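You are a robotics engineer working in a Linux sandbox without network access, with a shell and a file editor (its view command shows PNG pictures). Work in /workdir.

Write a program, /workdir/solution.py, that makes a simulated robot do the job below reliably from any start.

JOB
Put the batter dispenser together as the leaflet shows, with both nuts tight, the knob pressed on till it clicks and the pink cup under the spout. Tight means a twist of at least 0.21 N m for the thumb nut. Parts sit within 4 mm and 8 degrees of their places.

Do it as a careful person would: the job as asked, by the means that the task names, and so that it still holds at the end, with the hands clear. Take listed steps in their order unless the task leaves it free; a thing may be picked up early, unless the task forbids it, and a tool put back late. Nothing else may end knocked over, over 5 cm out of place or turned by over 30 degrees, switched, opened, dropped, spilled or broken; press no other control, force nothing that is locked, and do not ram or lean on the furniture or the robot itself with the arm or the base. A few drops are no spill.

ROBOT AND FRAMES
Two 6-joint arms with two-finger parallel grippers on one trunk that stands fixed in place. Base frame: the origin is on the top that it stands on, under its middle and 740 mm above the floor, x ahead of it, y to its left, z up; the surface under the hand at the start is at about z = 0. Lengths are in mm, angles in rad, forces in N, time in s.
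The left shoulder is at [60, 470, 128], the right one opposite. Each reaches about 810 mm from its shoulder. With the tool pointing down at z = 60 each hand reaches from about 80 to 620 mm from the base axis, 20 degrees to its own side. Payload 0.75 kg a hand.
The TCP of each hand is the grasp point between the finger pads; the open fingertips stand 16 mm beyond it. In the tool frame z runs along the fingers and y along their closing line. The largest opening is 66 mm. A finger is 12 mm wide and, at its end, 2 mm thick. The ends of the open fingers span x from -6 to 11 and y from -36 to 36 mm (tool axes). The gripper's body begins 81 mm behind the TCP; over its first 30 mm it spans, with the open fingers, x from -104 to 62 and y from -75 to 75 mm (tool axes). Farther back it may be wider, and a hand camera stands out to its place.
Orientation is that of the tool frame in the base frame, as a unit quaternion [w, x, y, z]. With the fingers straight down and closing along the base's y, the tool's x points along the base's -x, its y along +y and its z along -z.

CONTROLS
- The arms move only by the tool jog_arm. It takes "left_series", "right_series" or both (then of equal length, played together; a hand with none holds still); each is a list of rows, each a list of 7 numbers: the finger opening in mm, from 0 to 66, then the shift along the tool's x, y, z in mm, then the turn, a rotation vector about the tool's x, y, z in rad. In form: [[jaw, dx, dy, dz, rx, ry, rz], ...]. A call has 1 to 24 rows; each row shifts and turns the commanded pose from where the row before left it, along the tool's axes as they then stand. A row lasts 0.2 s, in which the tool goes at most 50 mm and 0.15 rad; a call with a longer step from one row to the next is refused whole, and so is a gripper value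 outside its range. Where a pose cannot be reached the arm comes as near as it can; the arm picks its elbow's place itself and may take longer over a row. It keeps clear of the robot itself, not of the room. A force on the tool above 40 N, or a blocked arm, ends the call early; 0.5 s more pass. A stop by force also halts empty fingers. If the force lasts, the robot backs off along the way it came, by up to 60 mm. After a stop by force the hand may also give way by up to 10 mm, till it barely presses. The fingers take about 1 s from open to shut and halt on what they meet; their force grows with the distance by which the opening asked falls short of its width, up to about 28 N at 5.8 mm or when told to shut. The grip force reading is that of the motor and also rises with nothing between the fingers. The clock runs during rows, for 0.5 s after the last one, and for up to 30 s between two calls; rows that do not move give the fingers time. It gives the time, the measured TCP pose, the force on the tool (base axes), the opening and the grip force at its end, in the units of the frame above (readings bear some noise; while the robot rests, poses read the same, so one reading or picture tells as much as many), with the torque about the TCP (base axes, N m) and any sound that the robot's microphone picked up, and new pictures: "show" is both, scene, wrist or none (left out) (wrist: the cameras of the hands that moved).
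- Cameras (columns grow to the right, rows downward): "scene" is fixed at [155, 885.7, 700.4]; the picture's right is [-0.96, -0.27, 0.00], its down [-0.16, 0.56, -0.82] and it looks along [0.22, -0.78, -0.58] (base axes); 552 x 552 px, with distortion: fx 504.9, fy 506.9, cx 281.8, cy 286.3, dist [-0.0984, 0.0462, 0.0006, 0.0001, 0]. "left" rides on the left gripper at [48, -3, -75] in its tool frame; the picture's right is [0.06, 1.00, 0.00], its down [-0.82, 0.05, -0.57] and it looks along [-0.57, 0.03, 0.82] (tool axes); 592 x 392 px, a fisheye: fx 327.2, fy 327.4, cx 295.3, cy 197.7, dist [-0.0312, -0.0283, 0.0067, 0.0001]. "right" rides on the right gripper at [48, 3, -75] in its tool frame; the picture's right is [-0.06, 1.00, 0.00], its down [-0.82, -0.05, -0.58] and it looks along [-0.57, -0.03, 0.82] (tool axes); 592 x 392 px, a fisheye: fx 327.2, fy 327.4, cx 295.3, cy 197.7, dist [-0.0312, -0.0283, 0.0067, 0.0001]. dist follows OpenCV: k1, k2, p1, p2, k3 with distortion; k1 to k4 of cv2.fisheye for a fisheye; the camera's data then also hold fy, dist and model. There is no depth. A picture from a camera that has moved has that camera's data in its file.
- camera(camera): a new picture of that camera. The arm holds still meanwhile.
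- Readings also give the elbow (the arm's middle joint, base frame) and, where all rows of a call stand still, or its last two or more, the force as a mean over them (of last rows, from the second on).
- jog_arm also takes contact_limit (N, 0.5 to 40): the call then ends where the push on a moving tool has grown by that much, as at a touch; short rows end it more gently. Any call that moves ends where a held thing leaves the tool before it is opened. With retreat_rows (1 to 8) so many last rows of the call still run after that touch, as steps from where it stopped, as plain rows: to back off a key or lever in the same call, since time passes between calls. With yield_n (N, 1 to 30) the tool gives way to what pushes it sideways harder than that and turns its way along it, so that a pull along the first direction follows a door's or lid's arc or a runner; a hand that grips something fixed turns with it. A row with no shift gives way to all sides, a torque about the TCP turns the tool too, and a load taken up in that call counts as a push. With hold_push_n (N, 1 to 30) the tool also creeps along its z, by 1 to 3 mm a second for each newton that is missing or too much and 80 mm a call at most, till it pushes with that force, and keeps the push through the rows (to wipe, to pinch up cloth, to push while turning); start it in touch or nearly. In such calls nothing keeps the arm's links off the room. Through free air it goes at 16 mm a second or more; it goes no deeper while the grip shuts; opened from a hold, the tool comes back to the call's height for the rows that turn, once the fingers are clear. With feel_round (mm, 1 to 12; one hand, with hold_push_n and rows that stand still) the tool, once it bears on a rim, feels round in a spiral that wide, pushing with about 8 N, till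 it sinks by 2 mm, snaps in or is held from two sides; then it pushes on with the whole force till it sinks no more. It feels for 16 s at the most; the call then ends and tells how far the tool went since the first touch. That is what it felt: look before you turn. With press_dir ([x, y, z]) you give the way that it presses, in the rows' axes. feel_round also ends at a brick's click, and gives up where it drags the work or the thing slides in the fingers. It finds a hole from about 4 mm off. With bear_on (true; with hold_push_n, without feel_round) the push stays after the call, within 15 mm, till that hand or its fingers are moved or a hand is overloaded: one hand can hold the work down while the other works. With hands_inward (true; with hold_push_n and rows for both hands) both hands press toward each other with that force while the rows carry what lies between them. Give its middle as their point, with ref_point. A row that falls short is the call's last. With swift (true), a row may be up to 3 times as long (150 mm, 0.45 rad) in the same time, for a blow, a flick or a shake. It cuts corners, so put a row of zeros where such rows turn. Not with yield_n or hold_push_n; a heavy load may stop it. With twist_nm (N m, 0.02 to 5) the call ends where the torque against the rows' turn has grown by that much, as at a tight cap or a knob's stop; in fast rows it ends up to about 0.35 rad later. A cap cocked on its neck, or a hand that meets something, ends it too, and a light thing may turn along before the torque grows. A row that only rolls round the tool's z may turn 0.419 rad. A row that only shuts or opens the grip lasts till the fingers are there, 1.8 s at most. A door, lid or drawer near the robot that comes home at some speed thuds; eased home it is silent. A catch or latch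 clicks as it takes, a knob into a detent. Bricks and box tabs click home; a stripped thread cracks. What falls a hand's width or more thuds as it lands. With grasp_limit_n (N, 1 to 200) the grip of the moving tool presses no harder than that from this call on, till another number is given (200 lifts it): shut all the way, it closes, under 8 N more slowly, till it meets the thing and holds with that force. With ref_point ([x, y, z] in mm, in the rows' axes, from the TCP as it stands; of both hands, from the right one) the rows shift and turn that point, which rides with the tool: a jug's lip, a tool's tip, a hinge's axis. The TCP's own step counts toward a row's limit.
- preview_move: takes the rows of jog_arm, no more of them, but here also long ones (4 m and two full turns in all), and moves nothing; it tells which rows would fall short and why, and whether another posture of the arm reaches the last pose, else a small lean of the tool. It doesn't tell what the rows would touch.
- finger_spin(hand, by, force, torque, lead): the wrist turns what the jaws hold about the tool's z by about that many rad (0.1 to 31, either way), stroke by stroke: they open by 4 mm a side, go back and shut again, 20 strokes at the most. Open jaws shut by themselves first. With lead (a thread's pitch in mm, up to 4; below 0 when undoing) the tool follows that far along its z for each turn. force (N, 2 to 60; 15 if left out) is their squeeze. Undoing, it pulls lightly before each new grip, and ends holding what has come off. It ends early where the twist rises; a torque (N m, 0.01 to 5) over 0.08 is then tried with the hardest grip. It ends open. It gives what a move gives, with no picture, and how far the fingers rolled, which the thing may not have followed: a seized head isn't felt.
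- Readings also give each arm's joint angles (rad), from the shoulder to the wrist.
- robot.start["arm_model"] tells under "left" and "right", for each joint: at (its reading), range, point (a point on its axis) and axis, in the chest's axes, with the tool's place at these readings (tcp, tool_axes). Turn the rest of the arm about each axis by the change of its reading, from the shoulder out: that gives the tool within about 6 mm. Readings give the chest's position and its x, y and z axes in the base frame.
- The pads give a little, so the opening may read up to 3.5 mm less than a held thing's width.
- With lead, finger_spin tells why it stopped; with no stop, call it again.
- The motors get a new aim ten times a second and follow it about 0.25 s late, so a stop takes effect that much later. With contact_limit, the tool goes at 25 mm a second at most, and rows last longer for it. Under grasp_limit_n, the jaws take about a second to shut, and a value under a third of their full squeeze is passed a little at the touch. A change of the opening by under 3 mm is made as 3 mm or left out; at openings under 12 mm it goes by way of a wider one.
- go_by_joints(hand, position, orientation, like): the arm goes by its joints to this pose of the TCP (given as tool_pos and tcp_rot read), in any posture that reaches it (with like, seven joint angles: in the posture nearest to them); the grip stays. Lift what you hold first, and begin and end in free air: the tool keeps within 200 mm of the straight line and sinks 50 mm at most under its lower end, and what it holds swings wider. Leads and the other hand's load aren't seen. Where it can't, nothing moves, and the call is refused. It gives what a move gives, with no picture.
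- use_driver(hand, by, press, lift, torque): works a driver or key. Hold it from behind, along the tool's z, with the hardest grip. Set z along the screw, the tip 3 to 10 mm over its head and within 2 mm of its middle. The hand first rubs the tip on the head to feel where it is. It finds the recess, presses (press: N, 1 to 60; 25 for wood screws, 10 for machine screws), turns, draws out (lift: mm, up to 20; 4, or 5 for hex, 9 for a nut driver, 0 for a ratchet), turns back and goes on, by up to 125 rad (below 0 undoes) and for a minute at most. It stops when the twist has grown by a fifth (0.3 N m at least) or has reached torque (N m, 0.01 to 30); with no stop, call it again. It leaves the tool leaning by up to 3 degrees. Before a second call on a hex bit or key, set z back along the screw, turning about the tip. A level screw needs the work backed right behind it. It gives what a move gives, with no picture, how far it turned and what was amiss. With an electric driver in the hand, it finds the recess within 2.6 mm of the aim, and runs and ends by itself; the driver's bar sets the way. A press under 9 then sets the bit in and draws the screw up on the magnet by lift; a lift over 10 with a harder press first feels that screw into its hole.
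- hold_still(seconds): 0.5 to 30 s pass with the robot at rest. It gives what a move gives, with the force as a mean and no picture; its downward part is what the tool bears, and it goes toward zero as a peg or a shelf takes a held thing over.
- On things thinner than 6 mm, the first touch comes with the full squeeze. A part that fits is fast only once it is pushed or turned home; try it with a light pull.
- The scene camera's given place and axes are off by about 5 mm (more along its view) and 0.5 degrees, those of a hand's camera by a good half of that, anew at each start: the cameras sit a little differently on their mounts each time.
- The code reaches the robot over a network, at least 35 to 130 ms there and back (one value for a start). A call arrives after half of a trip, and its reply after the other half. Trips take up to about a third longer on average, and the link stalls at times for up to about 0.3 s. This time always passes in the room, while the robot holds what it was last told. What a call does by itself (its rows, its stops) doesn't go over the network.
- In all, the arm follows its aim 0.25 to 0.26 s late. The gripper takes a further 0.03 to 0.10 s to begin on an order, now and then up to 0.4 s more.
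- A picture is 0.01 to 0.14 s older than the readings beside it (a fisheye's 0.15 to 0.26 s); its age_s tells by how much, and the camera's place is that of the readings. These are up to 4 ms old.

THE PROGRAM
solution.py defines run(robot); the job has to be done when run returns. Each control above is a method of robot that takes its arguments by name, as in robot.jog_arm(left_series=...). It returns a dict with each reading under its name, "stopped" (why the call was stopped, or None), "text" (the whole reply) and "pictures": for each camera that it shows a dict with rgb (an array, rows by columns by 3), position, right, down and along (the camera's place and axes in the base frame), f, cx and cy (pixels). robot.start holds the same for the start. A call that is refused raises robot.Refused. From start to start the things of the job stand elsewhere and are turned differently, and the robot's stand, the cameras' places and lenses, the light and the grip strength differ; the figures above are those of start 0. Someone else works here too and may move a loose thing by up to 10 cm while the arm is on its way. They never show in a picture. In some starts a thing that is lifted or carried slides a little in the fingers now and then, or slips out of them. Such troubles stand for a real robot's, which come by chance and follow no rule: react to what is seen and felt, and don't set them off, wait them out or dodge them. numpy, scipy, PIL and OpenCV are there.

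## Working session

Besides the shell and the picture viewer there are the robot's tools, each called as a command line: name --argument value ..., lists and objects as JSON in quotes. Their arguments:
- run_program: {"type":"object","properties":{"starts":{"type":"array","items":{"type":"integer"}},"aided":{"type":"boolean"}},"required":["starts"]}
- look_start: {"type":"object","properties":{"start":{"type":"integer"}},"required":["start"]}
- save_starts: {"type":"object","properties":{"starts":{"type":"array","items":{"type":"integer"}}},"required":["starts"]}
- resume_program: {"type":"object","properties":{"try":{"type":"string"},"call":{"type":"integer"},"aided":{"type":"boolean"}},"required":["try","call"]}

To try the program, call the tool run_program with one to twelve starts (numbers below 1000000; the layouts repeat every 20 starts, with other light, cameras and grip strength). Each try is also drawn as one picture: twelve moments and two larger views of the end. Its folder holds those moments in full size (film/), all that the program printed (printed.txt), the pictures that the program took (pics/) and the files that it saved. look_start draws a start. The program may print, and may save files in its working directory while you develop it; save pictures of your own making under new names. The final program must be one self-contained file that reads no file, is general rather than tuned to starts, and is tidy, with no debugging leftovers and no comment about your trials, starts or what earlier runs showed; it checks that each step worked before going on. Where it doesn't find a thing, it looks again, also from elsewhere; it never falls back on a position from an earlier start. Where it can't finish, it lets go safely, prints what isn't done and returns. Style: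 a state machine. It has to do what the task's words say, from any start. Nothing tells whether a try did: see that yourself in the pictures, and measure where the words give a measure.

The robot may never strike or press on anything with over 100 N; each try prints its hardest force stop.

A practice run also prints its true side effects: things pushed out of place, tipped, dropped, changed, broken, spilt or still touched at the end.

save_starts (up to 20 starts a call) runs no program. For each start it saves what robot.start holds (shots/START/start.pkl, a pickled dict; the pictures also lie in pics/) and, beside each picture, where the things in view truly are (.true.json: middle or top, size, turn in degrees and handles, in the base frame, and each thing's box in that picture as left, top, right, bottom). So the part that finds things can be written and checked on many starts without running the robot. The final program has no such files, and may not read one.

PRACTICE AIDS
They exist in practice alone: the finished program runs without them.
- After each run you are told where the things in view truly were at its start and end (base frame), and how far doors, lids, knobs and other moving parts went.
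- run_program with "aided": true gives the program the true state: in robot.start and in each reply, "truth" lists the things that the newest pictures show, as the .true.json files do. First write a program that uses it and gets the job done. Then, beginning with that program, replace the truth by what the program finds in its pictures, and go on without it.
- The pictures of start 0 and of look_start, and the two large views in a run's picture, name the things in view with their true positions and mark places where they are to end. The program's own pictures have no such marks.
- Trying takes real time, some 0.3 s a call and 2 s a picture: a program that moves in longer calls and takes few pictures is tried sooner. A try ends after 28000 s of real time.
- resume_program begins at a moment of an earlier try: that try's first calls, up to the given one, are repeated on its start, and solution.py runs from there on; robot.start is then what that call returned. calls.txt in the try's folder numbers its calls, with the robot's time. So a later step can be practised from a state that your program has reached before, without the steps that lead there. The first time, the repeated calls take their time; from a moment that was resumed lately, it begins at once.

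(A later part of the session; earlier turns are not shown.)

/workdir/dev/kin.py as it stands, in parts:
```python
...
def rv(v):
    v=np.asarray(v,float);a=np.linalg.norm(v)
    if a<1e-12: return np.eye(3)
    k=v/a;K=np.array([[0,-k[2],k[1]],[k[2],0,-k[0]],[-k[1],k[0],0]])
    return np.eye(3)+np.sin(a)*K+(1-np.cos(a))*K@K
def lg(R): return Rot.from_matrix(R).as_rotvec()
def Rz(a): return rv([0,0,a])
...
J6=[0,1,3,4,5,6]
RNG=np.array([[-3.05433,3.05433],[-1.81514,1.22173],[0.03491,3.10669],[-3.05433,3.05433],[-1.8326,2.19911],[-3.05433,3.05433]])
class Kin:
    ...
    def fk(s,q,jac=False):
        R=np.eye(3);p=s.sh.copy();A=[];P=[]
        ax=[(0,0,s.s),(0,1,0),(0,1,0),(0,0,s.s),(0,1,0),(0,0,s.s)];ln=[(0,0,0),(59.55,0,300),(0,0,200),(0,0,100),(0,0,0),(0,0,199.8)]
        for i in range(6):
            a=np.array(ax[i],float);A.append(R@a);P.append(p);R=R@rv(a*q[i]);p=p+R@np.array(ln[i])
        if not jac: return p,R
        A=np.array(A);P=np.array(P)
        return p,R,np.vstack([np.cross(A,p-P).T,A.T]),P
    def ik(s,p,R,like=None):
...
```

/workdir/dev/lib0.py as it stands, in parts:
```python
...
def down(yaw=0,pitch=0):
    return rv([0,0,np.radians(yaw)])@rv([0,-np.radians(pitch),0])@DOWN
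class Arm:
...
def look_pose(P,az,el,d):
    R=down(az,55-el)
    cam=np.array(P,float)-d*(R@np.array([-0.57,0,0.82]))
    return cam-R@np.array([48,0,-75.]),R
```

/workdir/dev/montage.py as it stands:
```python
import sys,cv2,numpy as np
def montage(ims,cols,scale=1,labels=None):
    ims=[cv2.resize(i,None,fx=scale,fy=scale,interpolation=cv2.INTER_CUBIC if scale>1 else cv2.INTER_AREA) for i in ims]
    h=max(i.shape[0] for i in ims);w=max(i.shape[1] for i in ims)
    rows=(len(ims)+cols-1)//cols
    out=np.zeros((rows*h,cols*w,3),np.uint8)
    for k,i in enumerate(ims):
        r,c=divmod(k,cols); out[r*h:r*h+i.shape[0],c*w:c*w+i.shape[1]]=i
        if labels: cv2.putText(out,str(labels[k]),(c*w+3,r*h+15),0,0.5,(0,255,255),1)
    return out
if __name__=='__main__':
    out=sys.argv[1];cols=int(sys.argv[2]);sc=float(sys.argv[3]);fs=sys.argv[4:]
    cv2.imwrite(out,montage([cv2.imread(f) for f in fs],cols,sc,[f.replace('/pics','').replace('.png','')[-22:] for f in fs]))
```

```bash
cd /workdir; head -48 runs/003_start14/printed.txt | cut -c1-130; python3 - <<'E'
import cv2,sys,pickle,glob,os
sys.path.insert(0,'dev')
from montage import montage
fs=sorted(glob.glob('runs/003_start14/*.pkl'),key=os.path.getmtime)
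ims=[list(pickle.load(open(f,'rb'))['pictures'].values())[0]['rgb'][::-1,::-1,::-1].copy() for f in fs]
L=[os.path.basename(f) for f in fs]
cv2.imwrite('view/a.png',montage(ims[:9],3,1,L[:9]));cv2.imwrite('view/b.png',montage(ims[9:],3,1,L[9:]))
E
```

```text
left  t=2.4 cmd [200. 400. 300.] err [ 2.8 -1.6  0.3] rot err [-0.6 -0.1  0. ] F [ 1.4 -1.3  2.7] open 66.0
rod_a [ 354.  -242.8   97.7] [ 39.9  -5.5 126.3  -7.3  34.8  15.1]
right  t=3.3 cmd [ 332.1 -122.9  300. ] err [-1.  -2.4  1.8] rot err [ 0.6 -0.3 -0.2] F [-4.4 -5.5 -4.5] open 66.0
right  t=5.0 cmd [ 354.  -242.8  300. ] err [ 0.6  2.7 -4. ] rot err [-0.3  1.  -0.3] F [3.4 3.7 2.9] open 66.0
right  t=7.0 cmd [ 354.  -242.8   97.7] err [0.2 2.8 7.5] rot err [ 0.9 -0.5  0.2] F [-0.5  1.2  3.1] open 66.0
rod_b [ 349.3 -245.5  154.7] [ 41.3 -15.8 128.2 -11.7  33.7  19.1]
right  t=8.2 cmd [ 349.3 -245.5  154.7] err [ 1.   0.7 -3.7] rot err [-0.3  0.8 -0.1] F [ 3.   2.2 -0.6] open 66.0
rod_c [ 371.3 -232.8  202.3] [ 38.8  -6.2 104.3  -3.4  62.1   9.9]
right  t=9.6 cmd [ 371.3 -232.8  202.3] err [-1.9 -1.1  2.6] rot err [ 0.4 -0.4 -0.1] F [-2.8 -2.5 -2.1] open 66.0
fun_a [ 328.  -359.5  131.9] [ 30.3 -29.1 143.3 -20.7  34.2  34.2]
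right  t=10.8 cmd [ 371.3 -232.8  300. ] err [-2.7 -2.4  1.5] rot err [ 0.5 -0.4 -0.1] F [-2.7 -1.4 -2.9] open 66.0
right  t=12.1 cmd [ 328.  -359.5  300. ] err [ 0.3  3.2 -2.3] rot err [0.2 0.8 0.4] F [1.6 1.5 2.8] open 66.0
right  t=13.8 cmd [ 328.  -359.5  131.9] err [-0.5  1.6  5.2] rot err [ 1.  -0.8  0. ] F [-0.5  0.1  2.8] open 66.0
fun_b [ 377.7 -350.7  199.1] [ 21.8  -9.8 107.   -2.1  73.   12.2]
right  t=15.5 cmd [ 377.7 -350.7  199.1] err [-3.1 -0.4  0.5] rot err [ 0.7 -0.4 -0.2] F [-3.6 -0.3 -1.5] open 66.0
fun_c [ 428.1 -341.9  238.6] [ 17.6  24.   58.    3.8 122.8   8.9]
right  t=17.3 cmd [ 428.1 -341.9  238.6] err [-1.5 -0.6  1.8] rot err [ 0.8 -0.3  0. ] F [-6.9 -1.8 -2.6] open 66.0
lid_a [ 203.2 -294.7   59.3] [ 46.8 -27.3 152.9   7.8  35.2 -18.8]
right  t=18.1 cmd [ 428.1 -341.9  300. ] err [ -1.7  -1.5 -44.6] rot err [ 1.  -0.3  0.1] F [-6.3 -2.1 -3.9] open 66.0
right  t=20.4 cmd [ 203.2 -294.7  300. ] err [ -0.6  -1.  -45.9] rot err [ 0.1  0.3 -0.5] F [1.2 1.  2. ] open 66.0
STOP stopped in row 8 (right hand): the force on the tool passed its limit at 60 N (the readings are from after the stop); the com
right  t=22.7 cmd [ 203.2 -294.7   59.3] err [  3.3   6.8 -28.1] rot err [ 2.1 -1.5 -0.2] F [-0.9 -0.8  5.3] open 65.8
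lid_b [ 217.1 -270.6   83.1] [ 53.2  -2.3 123.1  -1.8  74.1  -6.1]
right  t=24.5 cmd [ 217.1 -270.6   83.1] err [  1.7   3.7 -26.4] rot err [ 1.9 -1.4  0.3] F [-2.8 -4.4 -0.3] open 66.0
cup_a [ 398.5 -116.    50. ] [ 44.5  26.   88.4   5.1  56.6 -28. ]
right  t=26.3 cmd [ 217.1 -270.6  300. ] err [ -0.7  -0.5 -36.7] rot err [ 0.5 -0.6 -0. ] F [ 0.8  0.6 -2.2] open 66.0
right  t=28.0 cmd [ 398.5 -116.   300. ] err [ -7.   -3.1 -18.6] rot err [ 1.  -0.9  0.2] F [-3.9 -4.  -3.4] open 66.0
right  t=30.1 cmd [ 398.5 -116.    50. ] err [  2.3   8.8 -14.3] rot err [ 1.9 -1.6  0.3] F [0.7 0.8 2.2] open 66.0
post_a [ 252.6 -150.9  182.6] [ 62.8 -16.3 123.  -11.5  39.6  19.4]
right  t=32.1 cmd [ 398.5 -116.   300. ] err [ -4.6  -1.2 -23.9] rot err [ 1.5 -0.9  0.3] F [-3.3 -4.8 -1.9] open 66.0
right  t=33.7 cmd [ 252.6 -150.9  300. ] err [ -1.    1.3 -28.4] rot err [ 0.7 -0.4  0.1] F [1.5 3.3 1.2] open 66.0
right  t=35.0 cmd [ 252.6 -150.9  182.6] err [ -2.    2.7 -17.5] rot err [ 2.2 -1.5  0.3] F [0.1 0.3 1.5] open 66.0
post_b [ 266.1 -134.8  207.5] [58.4  6.6 85.6  0.  87.8  8.4]
right  t=36.8 cmd [ 266.1 -134.8  207.5] err [ -3.7   0.5 -21.7] rot err [ 1.8 -1.9  0.5] F [-2.  -4.2 -2. ] open 66.0
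right  t=38.0 cmd [ 266.1 -134.8  300. ] err [ -4.3  -1.6 -23.2] rot err [ 1.8 -1.7  0.2] F [-1.7 -4.9 -3.9] open 66.0
right  t=39.9 cmd [ 200. -400.  300.] err [  0.4   0.9 -31.8] rot err [ 1.9 -1.6  0.4] F [2.2 1.1 2.3] open 66.0
yoke_a [262.3 330.  133.4] [ 34.7 -18.3 127.3  -0.   70.9 -25.3]
left  t=40.6 cmd [200. 400. 300.] err [ 0.5  0.7 -1. ] rot err [-0.6  0.2  0.2] F [ 0.8 -0.3 -0.5] open 66.0
left  t=43.0 cmd [262.3 330.  300. ] err [-1.7  3.4 -2. ] rot err [-0.4  0.4  0.7] F [-3.2  1.6 -2.2] open 66.0
left  t=44.7 cmd [262.3 330.  133.4] err [ 0.8 -0.4  2.4] rot err [-0.9 -0.3  0.4] F [ 0.1 -1.2  1.6] open 66.0
yoke_b [269.5 317.5  60.7] [ 25.4 -20.4 149.2  26.2  33.  -54.4]
left  t=46.3 cmd [269.5 317.5  60.7] err [ 0.9 -2.5  0.7] rot err [-0.3  0.2 -0.2] F [ 1.2 -0.1  1.1] open 66.0
knob_a [322.8 172.2  42.6] [ 49.5   5.3 125.8  -4.7  24.    8.4]
left  t=48.1 cmd [269.5 317.5 300. ] err [-1.4  0.6 -3. ] rot err [-0.4  0.1 -0.1] F [-2.3  0.6 -2. ] open 66.0
left  t=49.4 cmd [322.8 172.2 300. ] err [-0.5  4.3 -1.2] rot err [-0.2  0.6 -0. ] F [-2.2  2.5 -2.4] open 66.0
left  t=51.6 cmd [322.8 172.2  42.6] err [ 2.1 -2.3  3.9] rot err [-0.8  0.1  0.1] F [0.7 0.  3.4] open 66.0
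nut_a [385.3 182.4  38.9] [ 36.5  14.5 111.5  17.7  38.4 -45.9]
left  t=53.6 cmd [322.8 172.2 300. ] err [  2.7  -1.1 -11.4] rot err [0.4 1.1 0.1] F [-0.8  0.6 -2.3] open 66.0
```

View /workdir/view/a.png

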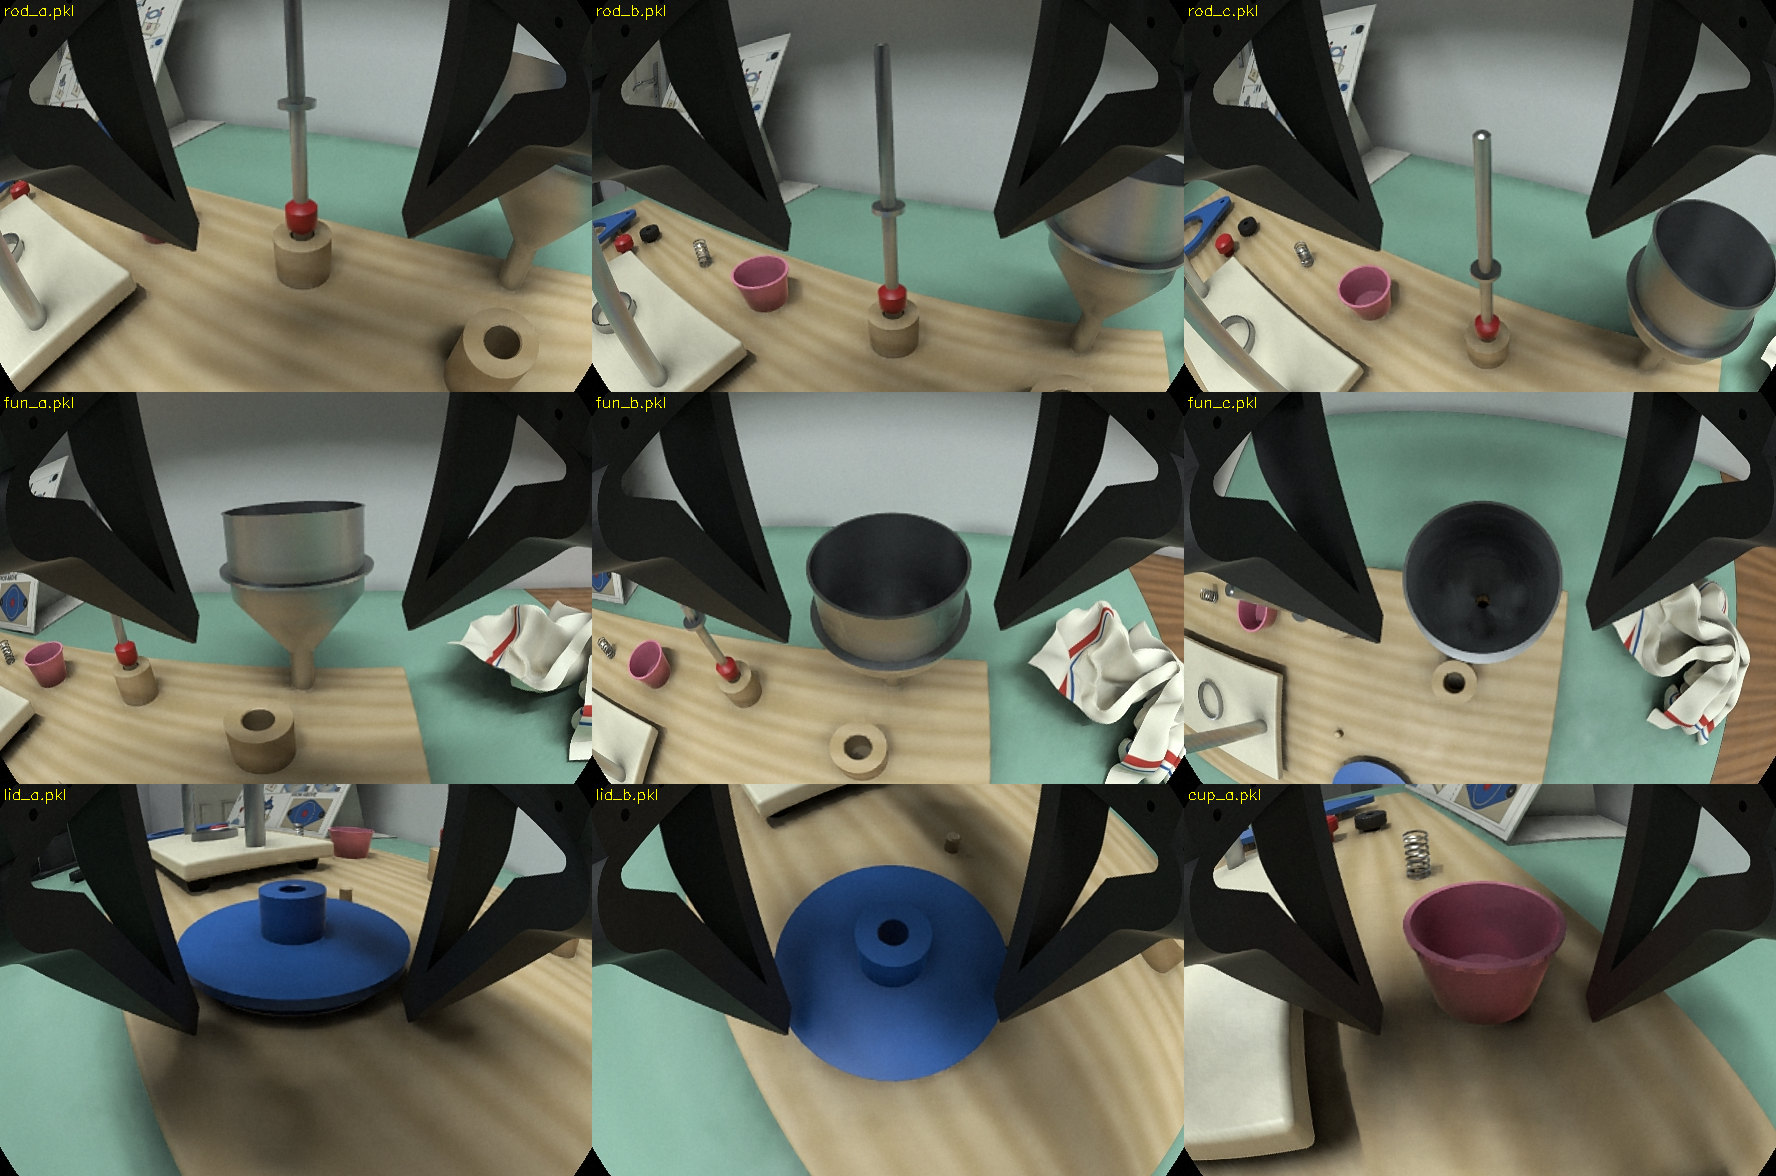

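View /workdir/view/b.png

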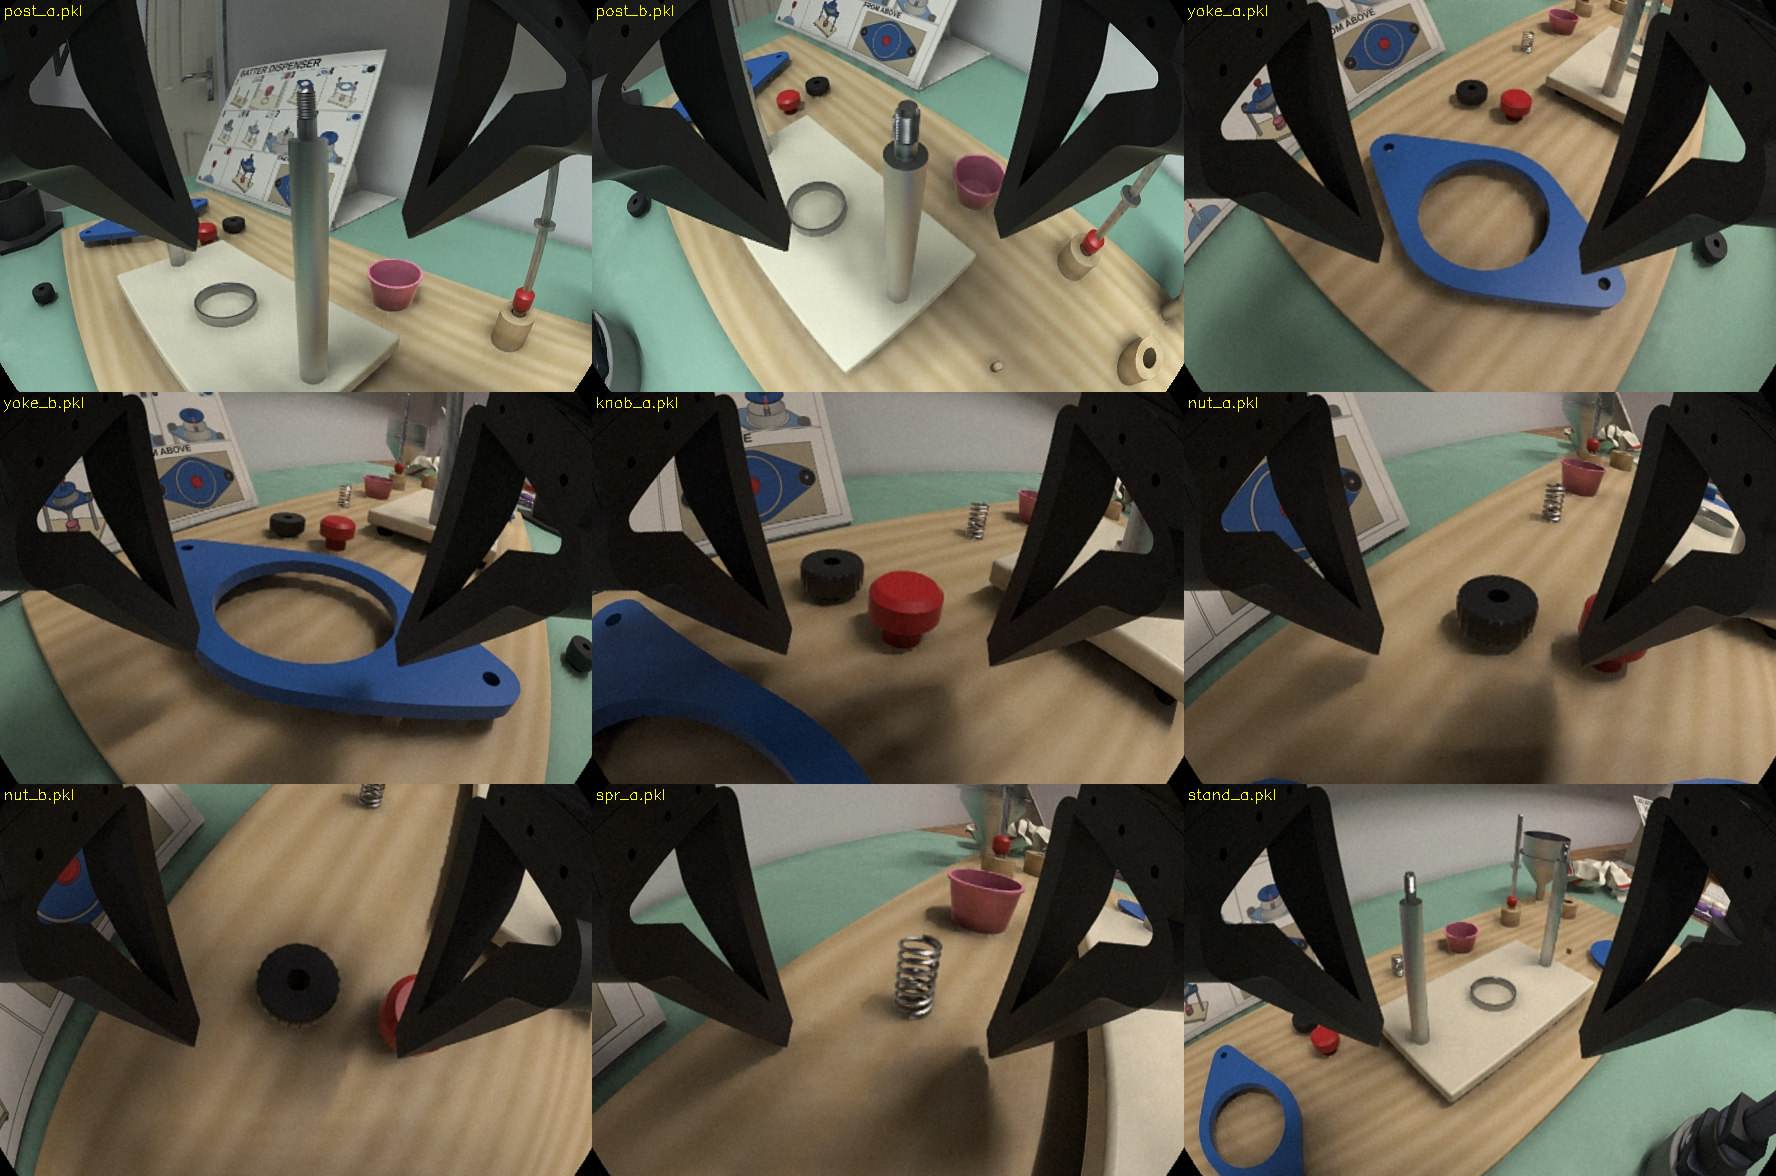

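```bash
cd /workdir; grep STOP runs/003_start14/printed.txt
cat >> dev/lib0.py <<'E'
class JArm:
    def __init__(s,robot,h):
        s.r=robot;s.h=h;s.K=Kin(h);s.upd(robot.start);s.cq=s.K.ik(s.p,s.R,s.q);s.jaw=s.open;s.log=[]
    upd0=Arm.upd
    def upd(s,r):
        s.upd0(r);s.q=s.q[J6]
    def jrows(s,q,jaw,step=35,rs=0.11):
        n=1
        while True:
            P=[s.K.fk(s.cq+(q-s.cq)*k/n) for k in range(n+1)]
            rows=[[float(jaw)]+list(map(float,a[1].T@(b[0]-a[0])))+list(map(float,lg(a[1].T@b[1]))) for a,b in zip(P,P[1:])]
            a=np.array(rows);m=max(np.linalg.norm(a[:,1:4],axis=1).max()/step,np.linalg.norm(a[:,4:],axis=1).max()/rs)
            if m<=1: return rows
            n=int(np.ceil(n*m))
    def goq(s,q,jaw=None,still=1,step=35,**kw):
        jaw=s.jaw if jaw is None else jaw
        rows=s.jrows(q,jaw,step)+[[float(jaw),0,0,0,0,0,0]]*still
        while rows:
            r=s.r.jog_arm(**{s.h+'_series':rows[:24]},**kw);rows=rows[24:];s.upd(r)
            if r['stopped']: print('STOP',r['stopped']);break
        s.cq=np.array(q);s.jaw=jaw;s.log.append((s.cq.copy(),s.q.copy(),s.p.copy(),s.R.copy(),s.F.copy(),np.array(r[s.h+'_ft_torque'])))
        return r
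    def snap(s,name):
        r=s.r.camera(camera=s.h);r['last']=s.last;r['cq']=s.cq;r['hand']=s.h
        pickle.dump(r,open(name+'.pkl','wb'));return r
E
cat > solution.py <<'E'
import sys;sys.path.insert(0,'/workdir/dev')
from lib0 import *
from kin import RNG
def run(robot):
    L=JArm(robot,'left');R=JArm(robot,'right');rng=np.random.default_rng(1)
    c=np.array([t['centre'] for t in robot.start['truth'] if t['name']=='dispenser stand'][0])
    for A,O in((L,R),(R,L)):
        sg=1 if O.h=='left' else -1
        O.goq(O.K.ik([O.p[0],O.p[1],290],down(-sg*50,20)))
        O.goq(O.K.ik([200,400*sg,300],down(-sg*20,10)))
        A.goq(A.K.ik([A.p[0],A.p[1],290],down(sg*50,20)))
        k=0
        while k<30:
            p,Rm=look_pose(c+rng.normal(size=3)*[20,20,10]-[0,0,10],rng.uniform(-30,150)*sg,rng.uniform(25,75),rng.uniform(230,380))
            Rm=Rm@rv([0,0,rng.normal()*0.15])
            q=A.K.ik(p,Rm)
            if q is None or q[2]<0.55 or q[4]<0.3 or (q<RNG[:,0]+.1).any() or (q>RNG[:,1]-.1).any() or p[0]<170:continue
            ok=True
            for t in np.linspace(0,1,10):
                a,B=A.K.fk(A.cq+(q-A.cq)*t)
                if a[2]<245 or (a+B@[80,0,-90])[2]<240 or a[0]<160:ok=False
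            if not ok:continue
            A.goq(q,still=2);A.snap('%s%02d'%(A.h,k));k+=1
        q0=A.K.ik([300,-sg*100,260],down(sg*55,25));A.goq(q0)
        for j in range(6):
            for d in [1,2,3,4,5,4,3,2,1,0,-1,-2,-3,-2,-1,0]:
                q=q0.copy();q[j]+=d*0.01;A.goq(q,still=1)
        pickle.dump(A.log,open(A.h+'_log.pk','wb'))
E
```

```text
STOP stopped in row 8 (right hand): the force on the tool passed its limit at 60 N (the readings are from after the stop); the commanded pose is now the measured one
```

run_program --starts '[14,34,54]' --aided true

```text
start 14: the program ran to its end; ended at 354 s after 320 calls; force stops 0; side effects: none; picture: runs/004_start14/film.png
truly, at the start (base frame, mm): dispenser stand middle [281.0, -22.0, 103.0], turned -90.0 degrees; small pink cup middle [408.0, -90.0, 27.0], turned -168.0 degrees; funnel yoke middle [301.0, 263.0, 28.0], turned 0.0 degrees; batter funnel middle [450.0, -338.0, 80.0], turned -39.0 degrees; valve rod middle [416.0, -207.0, 105.0], turned -90.0 degrees; valve spring middle [411.0, 16.0, 26.0], turned 103.0 degrees; funnel lid middle [229.0, -250.0, 27.0], turned 28.0 degrees; thumb nut middle [119.0, 159.0, 9.0], turned 144.0 degrees; thumb nut middle [396.0, 153.0, 21.0], turned 5.0 degrees; valve knob middle [349.0, 146.0, 25.0], turned -170.0 degrees; dispenser board middle [316.0, -22.0, 20.0], turned -90.0 degrees; dispenser leaflet middle [594.0, 285.0, 133.0], turned -89.0 degrees
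truly, at the end (base frame, mm): dispenser stand middle [281.0, -22.0, 103.0], turned -90.0 degrees; small pink cup middle [408.0, -90.0, 27.0], turned -168.0 degrees; funnel yoke middle [301.0, 263.0, 28.0], turned 0.0 degrees; batter funnel middle [450.0, -338.0, 80.0], turned -39.0 degrees; valve rod middle [416.0, -207.0, 105.0], turned -90.0 degrees; valve spring middle [411.0, 16.0, 26.0], turned 103.0 degrees; funnel lid middle [229.0, -250.0, 27.0], turned 28.0 degrees; thumb nut middle [119.0, 159.0, 9.0], turned 144.0 degrees; thumb nut middle [396.0, 153.0, 21.0], turned 5.0 degrees; valve knob middle [349.0, 146.0, 25.0], turned -170.0 degrees; dispenser board middle [316.0, -22.0, 20.0], turned -90.0 degrees

start 34: the program crashed; ended at 0 s after 1 calls; force stops 0; side effects: none; picture: runs/004_start34/film.png
truly, at the start (base frame, mm): dispenser stand middle [281.0, -22.0, 103.0], turned -90.0 degrees; small pink cup middle [408.0, -90.0, 27.0], turned -168.0 degrees; funnel yoke middle [301.0, 263.0, 28.0], turned 0.0 degrees; batter funnel middle [450.0, -338.0, 80.0], turned -39.0 degrees; valve rod middle [416.0, -207.0, 105.0], turned -90.0 degrees; valve spring middle [411.0, 16.0, 26.0], turned 103.0 degrees; funnel lid middle [229.0, -250.0, 27.0], turned 28.0 degrees; thumb nut middle [119.0, 159.0, 9.0], turned 144.0 degrees; thumb nut middle [396.0, 153.0, 21.0], turned 5.0 degrees; valve knob middle [349.0, 146.0, 25.0], turned -170.0 degrees; dispenser board middle [316.0, -22.0, 20.0], turned -90.0 degrees; dispenser leaflet middle [594.0, 285.0, 133.0], turned -89.0 degrees
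truly, at the end (base frame, mm): dispenser stand middle [281.0, -22.0, 103.0], turned -90.0 degrees; small pink cup middle [408.0, -90.0, 27.0], turned -168.0 degrees; funnel yoke middle [301.0, 263.0, 28.0], turned 0.0 degrees; batter funnel middle [450.0, -338.0, 80.0], turned -39.0 degrees; valve rod middle [416.0, -207.0, 105.0], turned -90.0 degrees; valve spring middle [411.0, 16.0, 26.0], turned 103.0 degrees; funnel lid middle [229.0, -250.0, 27.0], turned 28.0 degrees; thumb nut middle [119.0, 159.0, 9.0], turned 144.0 degrees; thumb nut middle [396.0, 153.0, 21.0], turned 5.0 degrees; valve knob middle [349.0, 146.0, 25.0], turned -170.0 degrees; dispenser board middle [316.0, -22.0, 20.0], turned -90.0 degrees; dispenser leaflet middle [594.0, 285.0, 133.0], turned -89.0 degrees
Traceback (most recent call last):
  File "solution.py", line 9, in run
    O.goq(O.K.ik([O.p[0],O.p[1],290],down(-sg*50,20)))
    ~~~~~^^^^^^^^^^^^^^^^^^^^^^^^^^^^^^^^^^^^^^^^^^^^^
  File "/workdir/dev/lib0.py", line 60, in goq
    r=s.r.jog_arm(**{s.h+'_series':rows[:24]},**kw);rows=rows[24:];s.upd(r)
Refused: 66.1 is not a number from 0 to 66

start 54: the program ran to its end; ended at 364 s after 320 calls; force stops 0; side effects: none; picture: runs/004_start54/film.png
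truly, at the start (base frame, mm): dispenser stand middle [281.0, -22.0, 103.0], turned -90.0 degrees; small pink cup middle [408.0, -90.0, 27.0], turned -168.0 degrees; funnel yoke middle [301.0, 263.0, 28.0], turned 0.0 degrees; batter funnel middle [450.0, -338.0, 80.0], turned -39.0 degrees; valve rod middle [416.0, -207.0, 105.0], turned -90.0 degrees; valve spring middle [411.0, 16.0, 26.0], turned 103.0 degrees; funnel lid middle [229.0, -250.0, 27.0], turned 28.0 degrees; thumb nut middle [119.0, 159.0, 9.0], turned 144.0 degrees; thumb nut middle [396.0, 153.0, 21.0], turned 5.0 degrees; valve knob middle [349.0, 146.0, 25.0], turned -170.0 degrees; dispenser board middle [316.0, -22.0, 20.0], turned -90.0 degrees; dispenser leaflet middle [594.0, 285.0, 133.0], turned -89.0 degrees
truly, at the end (base frame, mm): dispenser stand middle [281.0, -22.0, 103.0], turned -90.0 degrees; small pink cup middle [408.0, -90.0, 27.0], turned -168.0 degrees; funnel yoke middle [301.0, 263.0, 28.0], turned 0.0 degrees; batter funnel middle [450.0, -338.0, 80.0], turned -39.0 degrees; valve rod middle [416.0, -207.0, 105.0], turned -90.0 degrees; valve spring middle [411.0, 16.0, 26.0], turned 103.0 degrees; funnel lid middle [229.0, -250.0, 27.0], turned 28.0 degrees; thumb nut middle [119.0, 159.0, 9.0], turned 144.0 degrees; thumb nut middle [396.0, 153.0, 21.0], turned 5.0 degrees; valve knob middle [349.0, 146.0, 25.0], turned -170.0 degrees; dispenser board middle [316.0, -22.0, 20.0], turned -90.0 degrees
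```

```bash
cd /workdir; sed -i 's/s.jaw=s.open/s.jaw=min(66,s.open)/g' dev/lib0.py; python3 - <<'E'
import sys,pickle
sys.path.insert(0,'dev')
from lib0 import *
np.set_printoptions(precision=0,linewidth=220)
for run,h in(('004_start14','left'),('004_start54','right')):
    L=pickle.load(open(f'runs/{run}/{h}_log.pk','rb'))
    print(run,h,len(L))
    big=L[:-96]
    for a,b in list(zip(big,big[1:]))[-14:]:
        print(np.sign(b[0]-a[0]),(b[0]-b[1])*1000, b[2]-Kin(h).fk(b[0])[0])
    S=L[-96:];q0=L[-97][0]
    for j in range(6):
        print(j,'cmd',np.array([(s[0]-q0)[j] for s in S[j*16:j*16+16]])*1000,'meas',np.array([(s[1]-q0)[j] for s in S[j*16:j*16+16]])*1000)
E
```

```text
004_start14 left 128
[-1.  1. -1. -1.  1. -1.] [-4. 12. -8. -0. -0. -7.] [-3.  1.  4.]
[ 1. -1.  1.  1.  1.  1.] [ -0. -21.   2.   7.   0.   5.] [ 2. -4. -7.]
[-1. -1.  1.  1. -1. -1.] [ 4. -6.  0. -1. -5.  5.] [ 1.  1. -2.]
[ 1.  1. -1. -1.  1.  1.] [ 0. 13. -7.  5.  3.  2.] [0. 2. 4.]
[-1. -1. -1. -1.  1. -1.] [ -4. -18.  -8.   4.   1.  -7.] [  0.  -2. -10.]
[-1. -1.  1.  1. -1. -1.] [ 4. -1. -4. -2. -3.  7.] [-0.  1. -2.]
[ 1.  1. -1. -1.  1.  1.] [ -4.  20. -19.   5.   9.   4.] [-1.  3.  3.]
[-1. -1.  1.  1. -1. -1.] [ -4. -19.   3.   6.  -5.  -6.] [ 1. -2. -7.]
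[ 1. -1.  1.  1. -1. -1.] [ 3. -9.  2. -0. -6. -2.] [ 1. -0. -2.]
[ 1.  1. -1. -1.  1.  1.] [  1.  19. -13.  -2.   2.   4.] [-2.  4.  4.]
[-1.  1. -1.  1.  1. -1.] [ -1.  18. -13.   0.   6.  -0.] [-3.  2.  5.]
[ 1.  1. -1. -1.  1.  1.] [-2. 14. -8.  5.  2.  2.] [-1.  3.  4.]
[-1. -1.  1.  1. -1. -1.] [ -7. -12.  -2.   7.  -2.  -7.] [-1. -1. -5.]
[-1. -1.  1. -1. -1.  1.] [ -1. -12.  -4.  -1.  -0.   5.] [-0. -1. -6.]
0 cmd [ 10.  20.  30.  40.  50.  40.  30.  20.  10.   0. -10. -20. -30. -20. -10.   0.] meas [ 10.  17.  29.  41.  50.  41.  36.  24.  14.   1.  -6. -14. -28. -23. -13.   0.]
1 cmd [ 10.  20.  30.  40.  50.  40.  30.  20.  10.   0. -10. -20. -30. -20. -10.   0.] meas [  6.   6.  12.  21.  30.  30.  30.  30.  25.  14.   2.  -5. -21. -21. -21. -21.]
2 cmd [ 10.  20.  30.  40.  50.  40.  30.  20.  10.   0. -10. -20. -30. -20. -10.   0.] meas [ 16.  27.  41.  48.  62.  60.  48.  41.  30.  16.   9.  -3. -10.  -8.  -3.   6.]
3 cmd [ 10.  20.  30.  40.  50.  40.  30.  20.  10.   0. -10. -20. -30. -20. -10.   0.] meas [  1.  13.  25.  37.  39.  36.  34.  22.  11.  -1. -15. -20. -32. -29. -10. -10.]
4 cmd [ 10.  20.  30.  40.  50.  40.  30.  20.  10.   0. -10. -20. -30. -20. -10.   0.] meas [ -2.  11.  25.  30.  44.  35.  26.  21.  12.   2.  -7. -16. -31. -30. -16. -14.]
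5 cmd [ 10.  20.  30.  40.  50.  40.  30.  20.  10.   0. -10. -20. -30. -20. -10.   0.] meas [  7.  14.  32.  39.  51.  46.  40.  19.  16.   9.  -2. -12. -21. -21. -14.   2.]
004_start54 right 130
[ 1.  1. -1. -1.  1.  1.] [  1.   8. -16.  -5.  11.  -3.] [-1.  1. -0.]
[-1. -1.  1.  1. -1.  1.] [ 1. -7.  3.  4. -4.  4.] [ 1. -0. -1.]
[ 1.  1. -1. -1.  1.  1.] [-5. 12. -3.  6. -1. -6.] [-2. -2.  5.]
[-1. -1.  1. -1. -1. -1.] [ -7. -22.  14.   4.  -7.  -6.] [ 0.  4. -3.]
[ 1.  1. -1. -1.  1. -1.] [ 0.  9. -0.  3. -1. -2.] [-0. -1.  4.]
[ 1. -1.  1.  1. -1.  1.] [ -3. -20.  -4.  10.  -1.   2.] [ 1.  2. -8.]
[-1. -1.  1.  1. -1. -1.] [ -2. -19.   9.  -0.  -5.  -4.] [ 2.  2. -3.]
[ 1.  1. -1. -1.  1. -1.] [ 2. 14. -3. -3. -3. -1.] [-2. -2.  5.]
[ 1.  1. -1. -1.  1. -1.] [ 6.  4.  9. -6. -7. -5.] [ 0. -2.  5.]
[ 1.  1. -1. -1.  1.  1.] [  1.  15. -13.   1.   2.   5.] [-1. -3.  4.]
[ 1. -1.  1.  1. -1.  1.] [  5. -12.  -1.   1.   3.   3.] [ 3.  1. -4.]
[-1.  1. -1. -1.  1. -1.] [ -0.  18. -10.  -1.   6.  -1.] [-2. -3.  4.]
[ 1.  1. -1. -1. -1. -1.] [ 2. 13. -7. -0. -2. -5.] [-1. -3.  4.]
[-1. -1.  1.  1. -1.  1.] [ -3. -19.   5.   1.  -5.  10.] [ 0.  3. -7.]
0 cmd [ 10.  20.  30.  40.  50.  40.  30.  20.  10.   0. -10. -20. -30. -20. -10.   0.] meas [ 10.  17.  27.  38.  48.  40.  31.  24.  15.   5.  -4. -14. -27. -23. -11.   0.]
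1 cmd [ 10.  20.  30.  40.  50.  40.  30.  20.  10.   0. -10. -20. -30. -20. -10.   0.] meas [ 12.  12.  18.  25.  37.  37.  37.  37.  32.  19.  11.  -0. -14. -14. -14. -14.]
2 cmd [ 10.  20.  30.  40.  50.  40.  30.  20.  10.   0. -10. -20. -30. -20. -10.   0.] meas [ 13.  23.  36.  39.  51.  51.  41.  30.  23.  11.  -1. -12. -20. -15. -15.   4.]
3 cmd [ 10.  20.  30.  40.  50.  40.  30.  20.  10.   0. -10. -20. -30. -20. -10.   0.] meas [ -1.  11.  25.  32.  46.  37.  27.  17.   6.   4.  -6. -15. -25. -27. -15.  -3.]
4 cmd [ 10.  20.  30.  40.  50.  40.  30.  20.  10.   0. -10. -20. -30. -20. -10.   0.] meas [  9.  11.  25.  38.  40.  40.  35.  18.  12.  -3.  -7. -17. -28. -21. -12.  -3.]
5 cmd [ 10.  20.  30.  40.  50.  40.  30.  20.  10.   0. -10. -20. -30. -20. -10.   0.] meas [  5.  19.  25.  42.  49.  44.  37.  26.  18.   5.  -5. -10. -30. -26. -10.  -5.]
```

```bash
cd /workdir; cat > dev/vis.py <<'E'
import numpy as np, cv2
from kin import rv,lg,Rz,Ry
class Cam:
    def __init__(s,pic):
        s.rgb=np.asarray(pic['rgb']);s.t=np.array(pic['position'],float)
        U,_,V=np.linalg.svd(np.array([pic['right'],pic['down'],pic['along']],float).T);s.R=U@V
        s.f=np.array([pic['f'],pic['fy']]);s.c=np.array([pic['cx'],pic['cy']]);s.k=np.array(pic['dist']);s.fish=pic['model']=='fisheye'
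        s.img=cv2.GaussianBlur(np.sqrt(s.rgb.astype(np.float32)+8)*16,(0,0),0.8)
    def pix(s,X):
        r=np.hypot(X[...,0],X[...,1])+1e-9;k=s.k
        if s.fish:
            t=np.minimum(np.arctan2(r,X[...,2]),1.5);u=t*t;g=t*(1+u*(k[0]+u*(k[1]+u*(k[2]+u*k[3]))))/r
            return X[...,:2]*g[...,None]*s.f+s.c
        z=np.maximum(X[...,2],1e-3);x=X[...,0]/z;y=X[...,1]/z;u=np.minimum(x*x+y*y,2);g=1+u*(k[0]+u*(k[1]+u*k[4]))
        return np.stack([x*g+2*k[2]*x*y+k[3]*(u+2*x*x),y*g+k[2]*(u+2*y*y)+2*k[3]*x*y],-1)*s.f+s.c
    def project(s,P): return s.pix((np.asarray(P,float)-s.t)@s.R)
    def ray(s,uv):
        uv=np.asarray(uv,float).reshape(-1,1,2);K=np.array([[s.f[0],0,s.c[0]],[0,s.f[1],s.c[1]],[0,0,1]])
        x=(cv2.fisheye.undistortPoints(uv,K,s.k) if s.fish else cv2.undistortPoints(uv,K,s.k)).reshape(-1,2)
        d=np.c_[x,np.ones(len(x))];return d/np.linalg.norm(d,axis=1)[:,None]@s.R.T
def circle(c,r,n=60):
    a=np.arange(n)*2*np.pi/n
    return np.array(c)+r*np.c_[np.cos(a),np.sin(a),0*a],np.c_[-np.sin(a),np.cos(a),0*a]
def seg(a,b,n=20):
    a=np.array(a,float);b=np.array(b,float);t=(np.arange(n)+.5)/n
    return a+t[:,None]*(b-a),np.tile((b-a)/np.linalg.norm(b-a),(n,1))
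E
python3 - <<'E'
import sys,pickle
sys.path.insert(0,'dev')
from vis import *
from montage import montage
ims=[]
for run,n in [('004_start14','left00'),('004_start14','left07'),('004_start14','right03'),('004_start54','left00'),('004_start54','left07'),('004_start54','right03')]:
    r=pickle.load(open(f'runs/{run}/{n}.pkl','rb'));c=Cam(r['pictures'][r['hand']]);im=c.rgb[...,::-1].copy()
    P=[circle([0,0,26],21)[0]]+[seg([x,0,18],[x,0,181])[0] for x in(-95,95)]+[seg([-115,y,18],[115,y,18])[0] for y in(-65,65)]+[seg([x,-65,18],[x,65,18])[0] for x in(-115,115)]
    P=np.vstack(P)@Rz(-np.pi/2).T+[281,-22,12]
    for u in c.project(P): cv2.circle(im,tuple(np.round(u).astype(int)),1,(0,0,255),-1)
    ims.append(im[::-1,::-1].copy())
cv2.imwrite('view/a.png',montage(ims,3,1))
E
```

```text
(no output)
```

View /workdir/view/a.png

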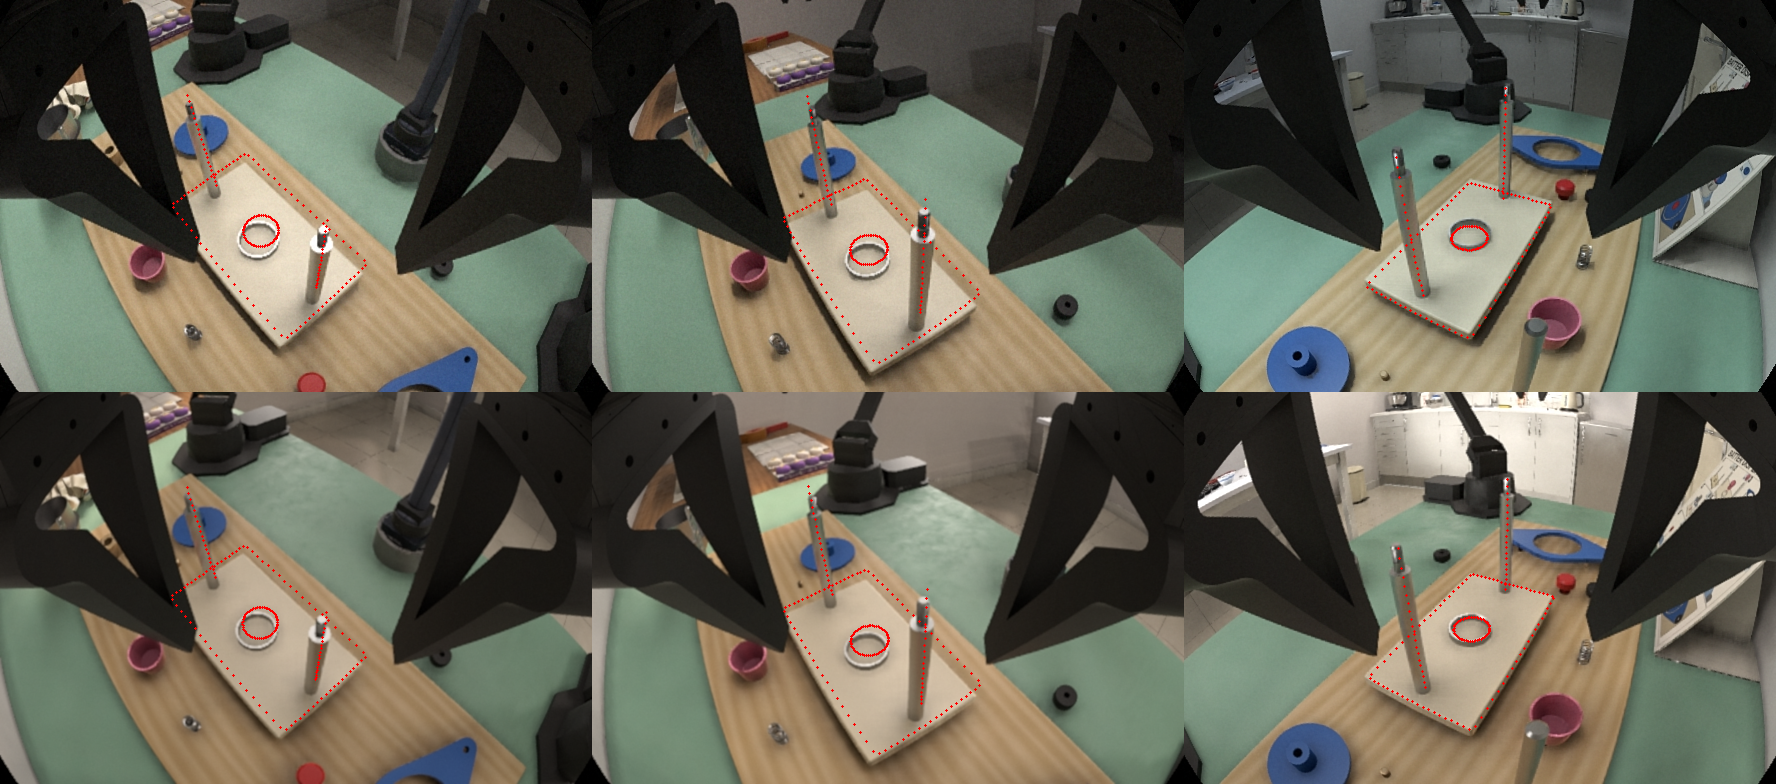

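```bash
cd /workdir; python3 - <<'E'
import sys,pickle
sys.path.insert(0,'dev')
from vis import *
from montage import montage
def crop(n,x,y,w,h,s,run='003_start14'):
    im=list(pickle.load(open(f'runs/{run}/{n}.pkl','rb'))['pictures'].values())[0]['rgb'][::-1,::-1,::-1]
    im=(255*(im[y:y+h,x:x+w]/255.)**0.6).astype(np.uint8)
    return cv2.resize(im,None,fx=s,fy=s,interpolation=cv2.INTER_CUBIC)
ims=[crop('post_a',257,65,100,100,4),crop('post_b',263,85,100,100,4),crop('post_a',176,255,100,100,4),crop('cup_a',0,230,160,160,2.5),
crop('knob_a',263,165,100,100,4),crop('nut_a',263,170,100,100,4),crop('rod_a',253,190,100,100,4),crop('rod_a',248,50,100,100,4),
crop('spr_a',275,145,100,100,4),crop('lid_a',150,10,200,200,2),crop('lid_a',220,80,200,200,2),crop('fun_a',200,100,200,200,2)]
cv2.imwrite('view/a.png',montage(ims,4,1))
E
```

```text
(no output)
```

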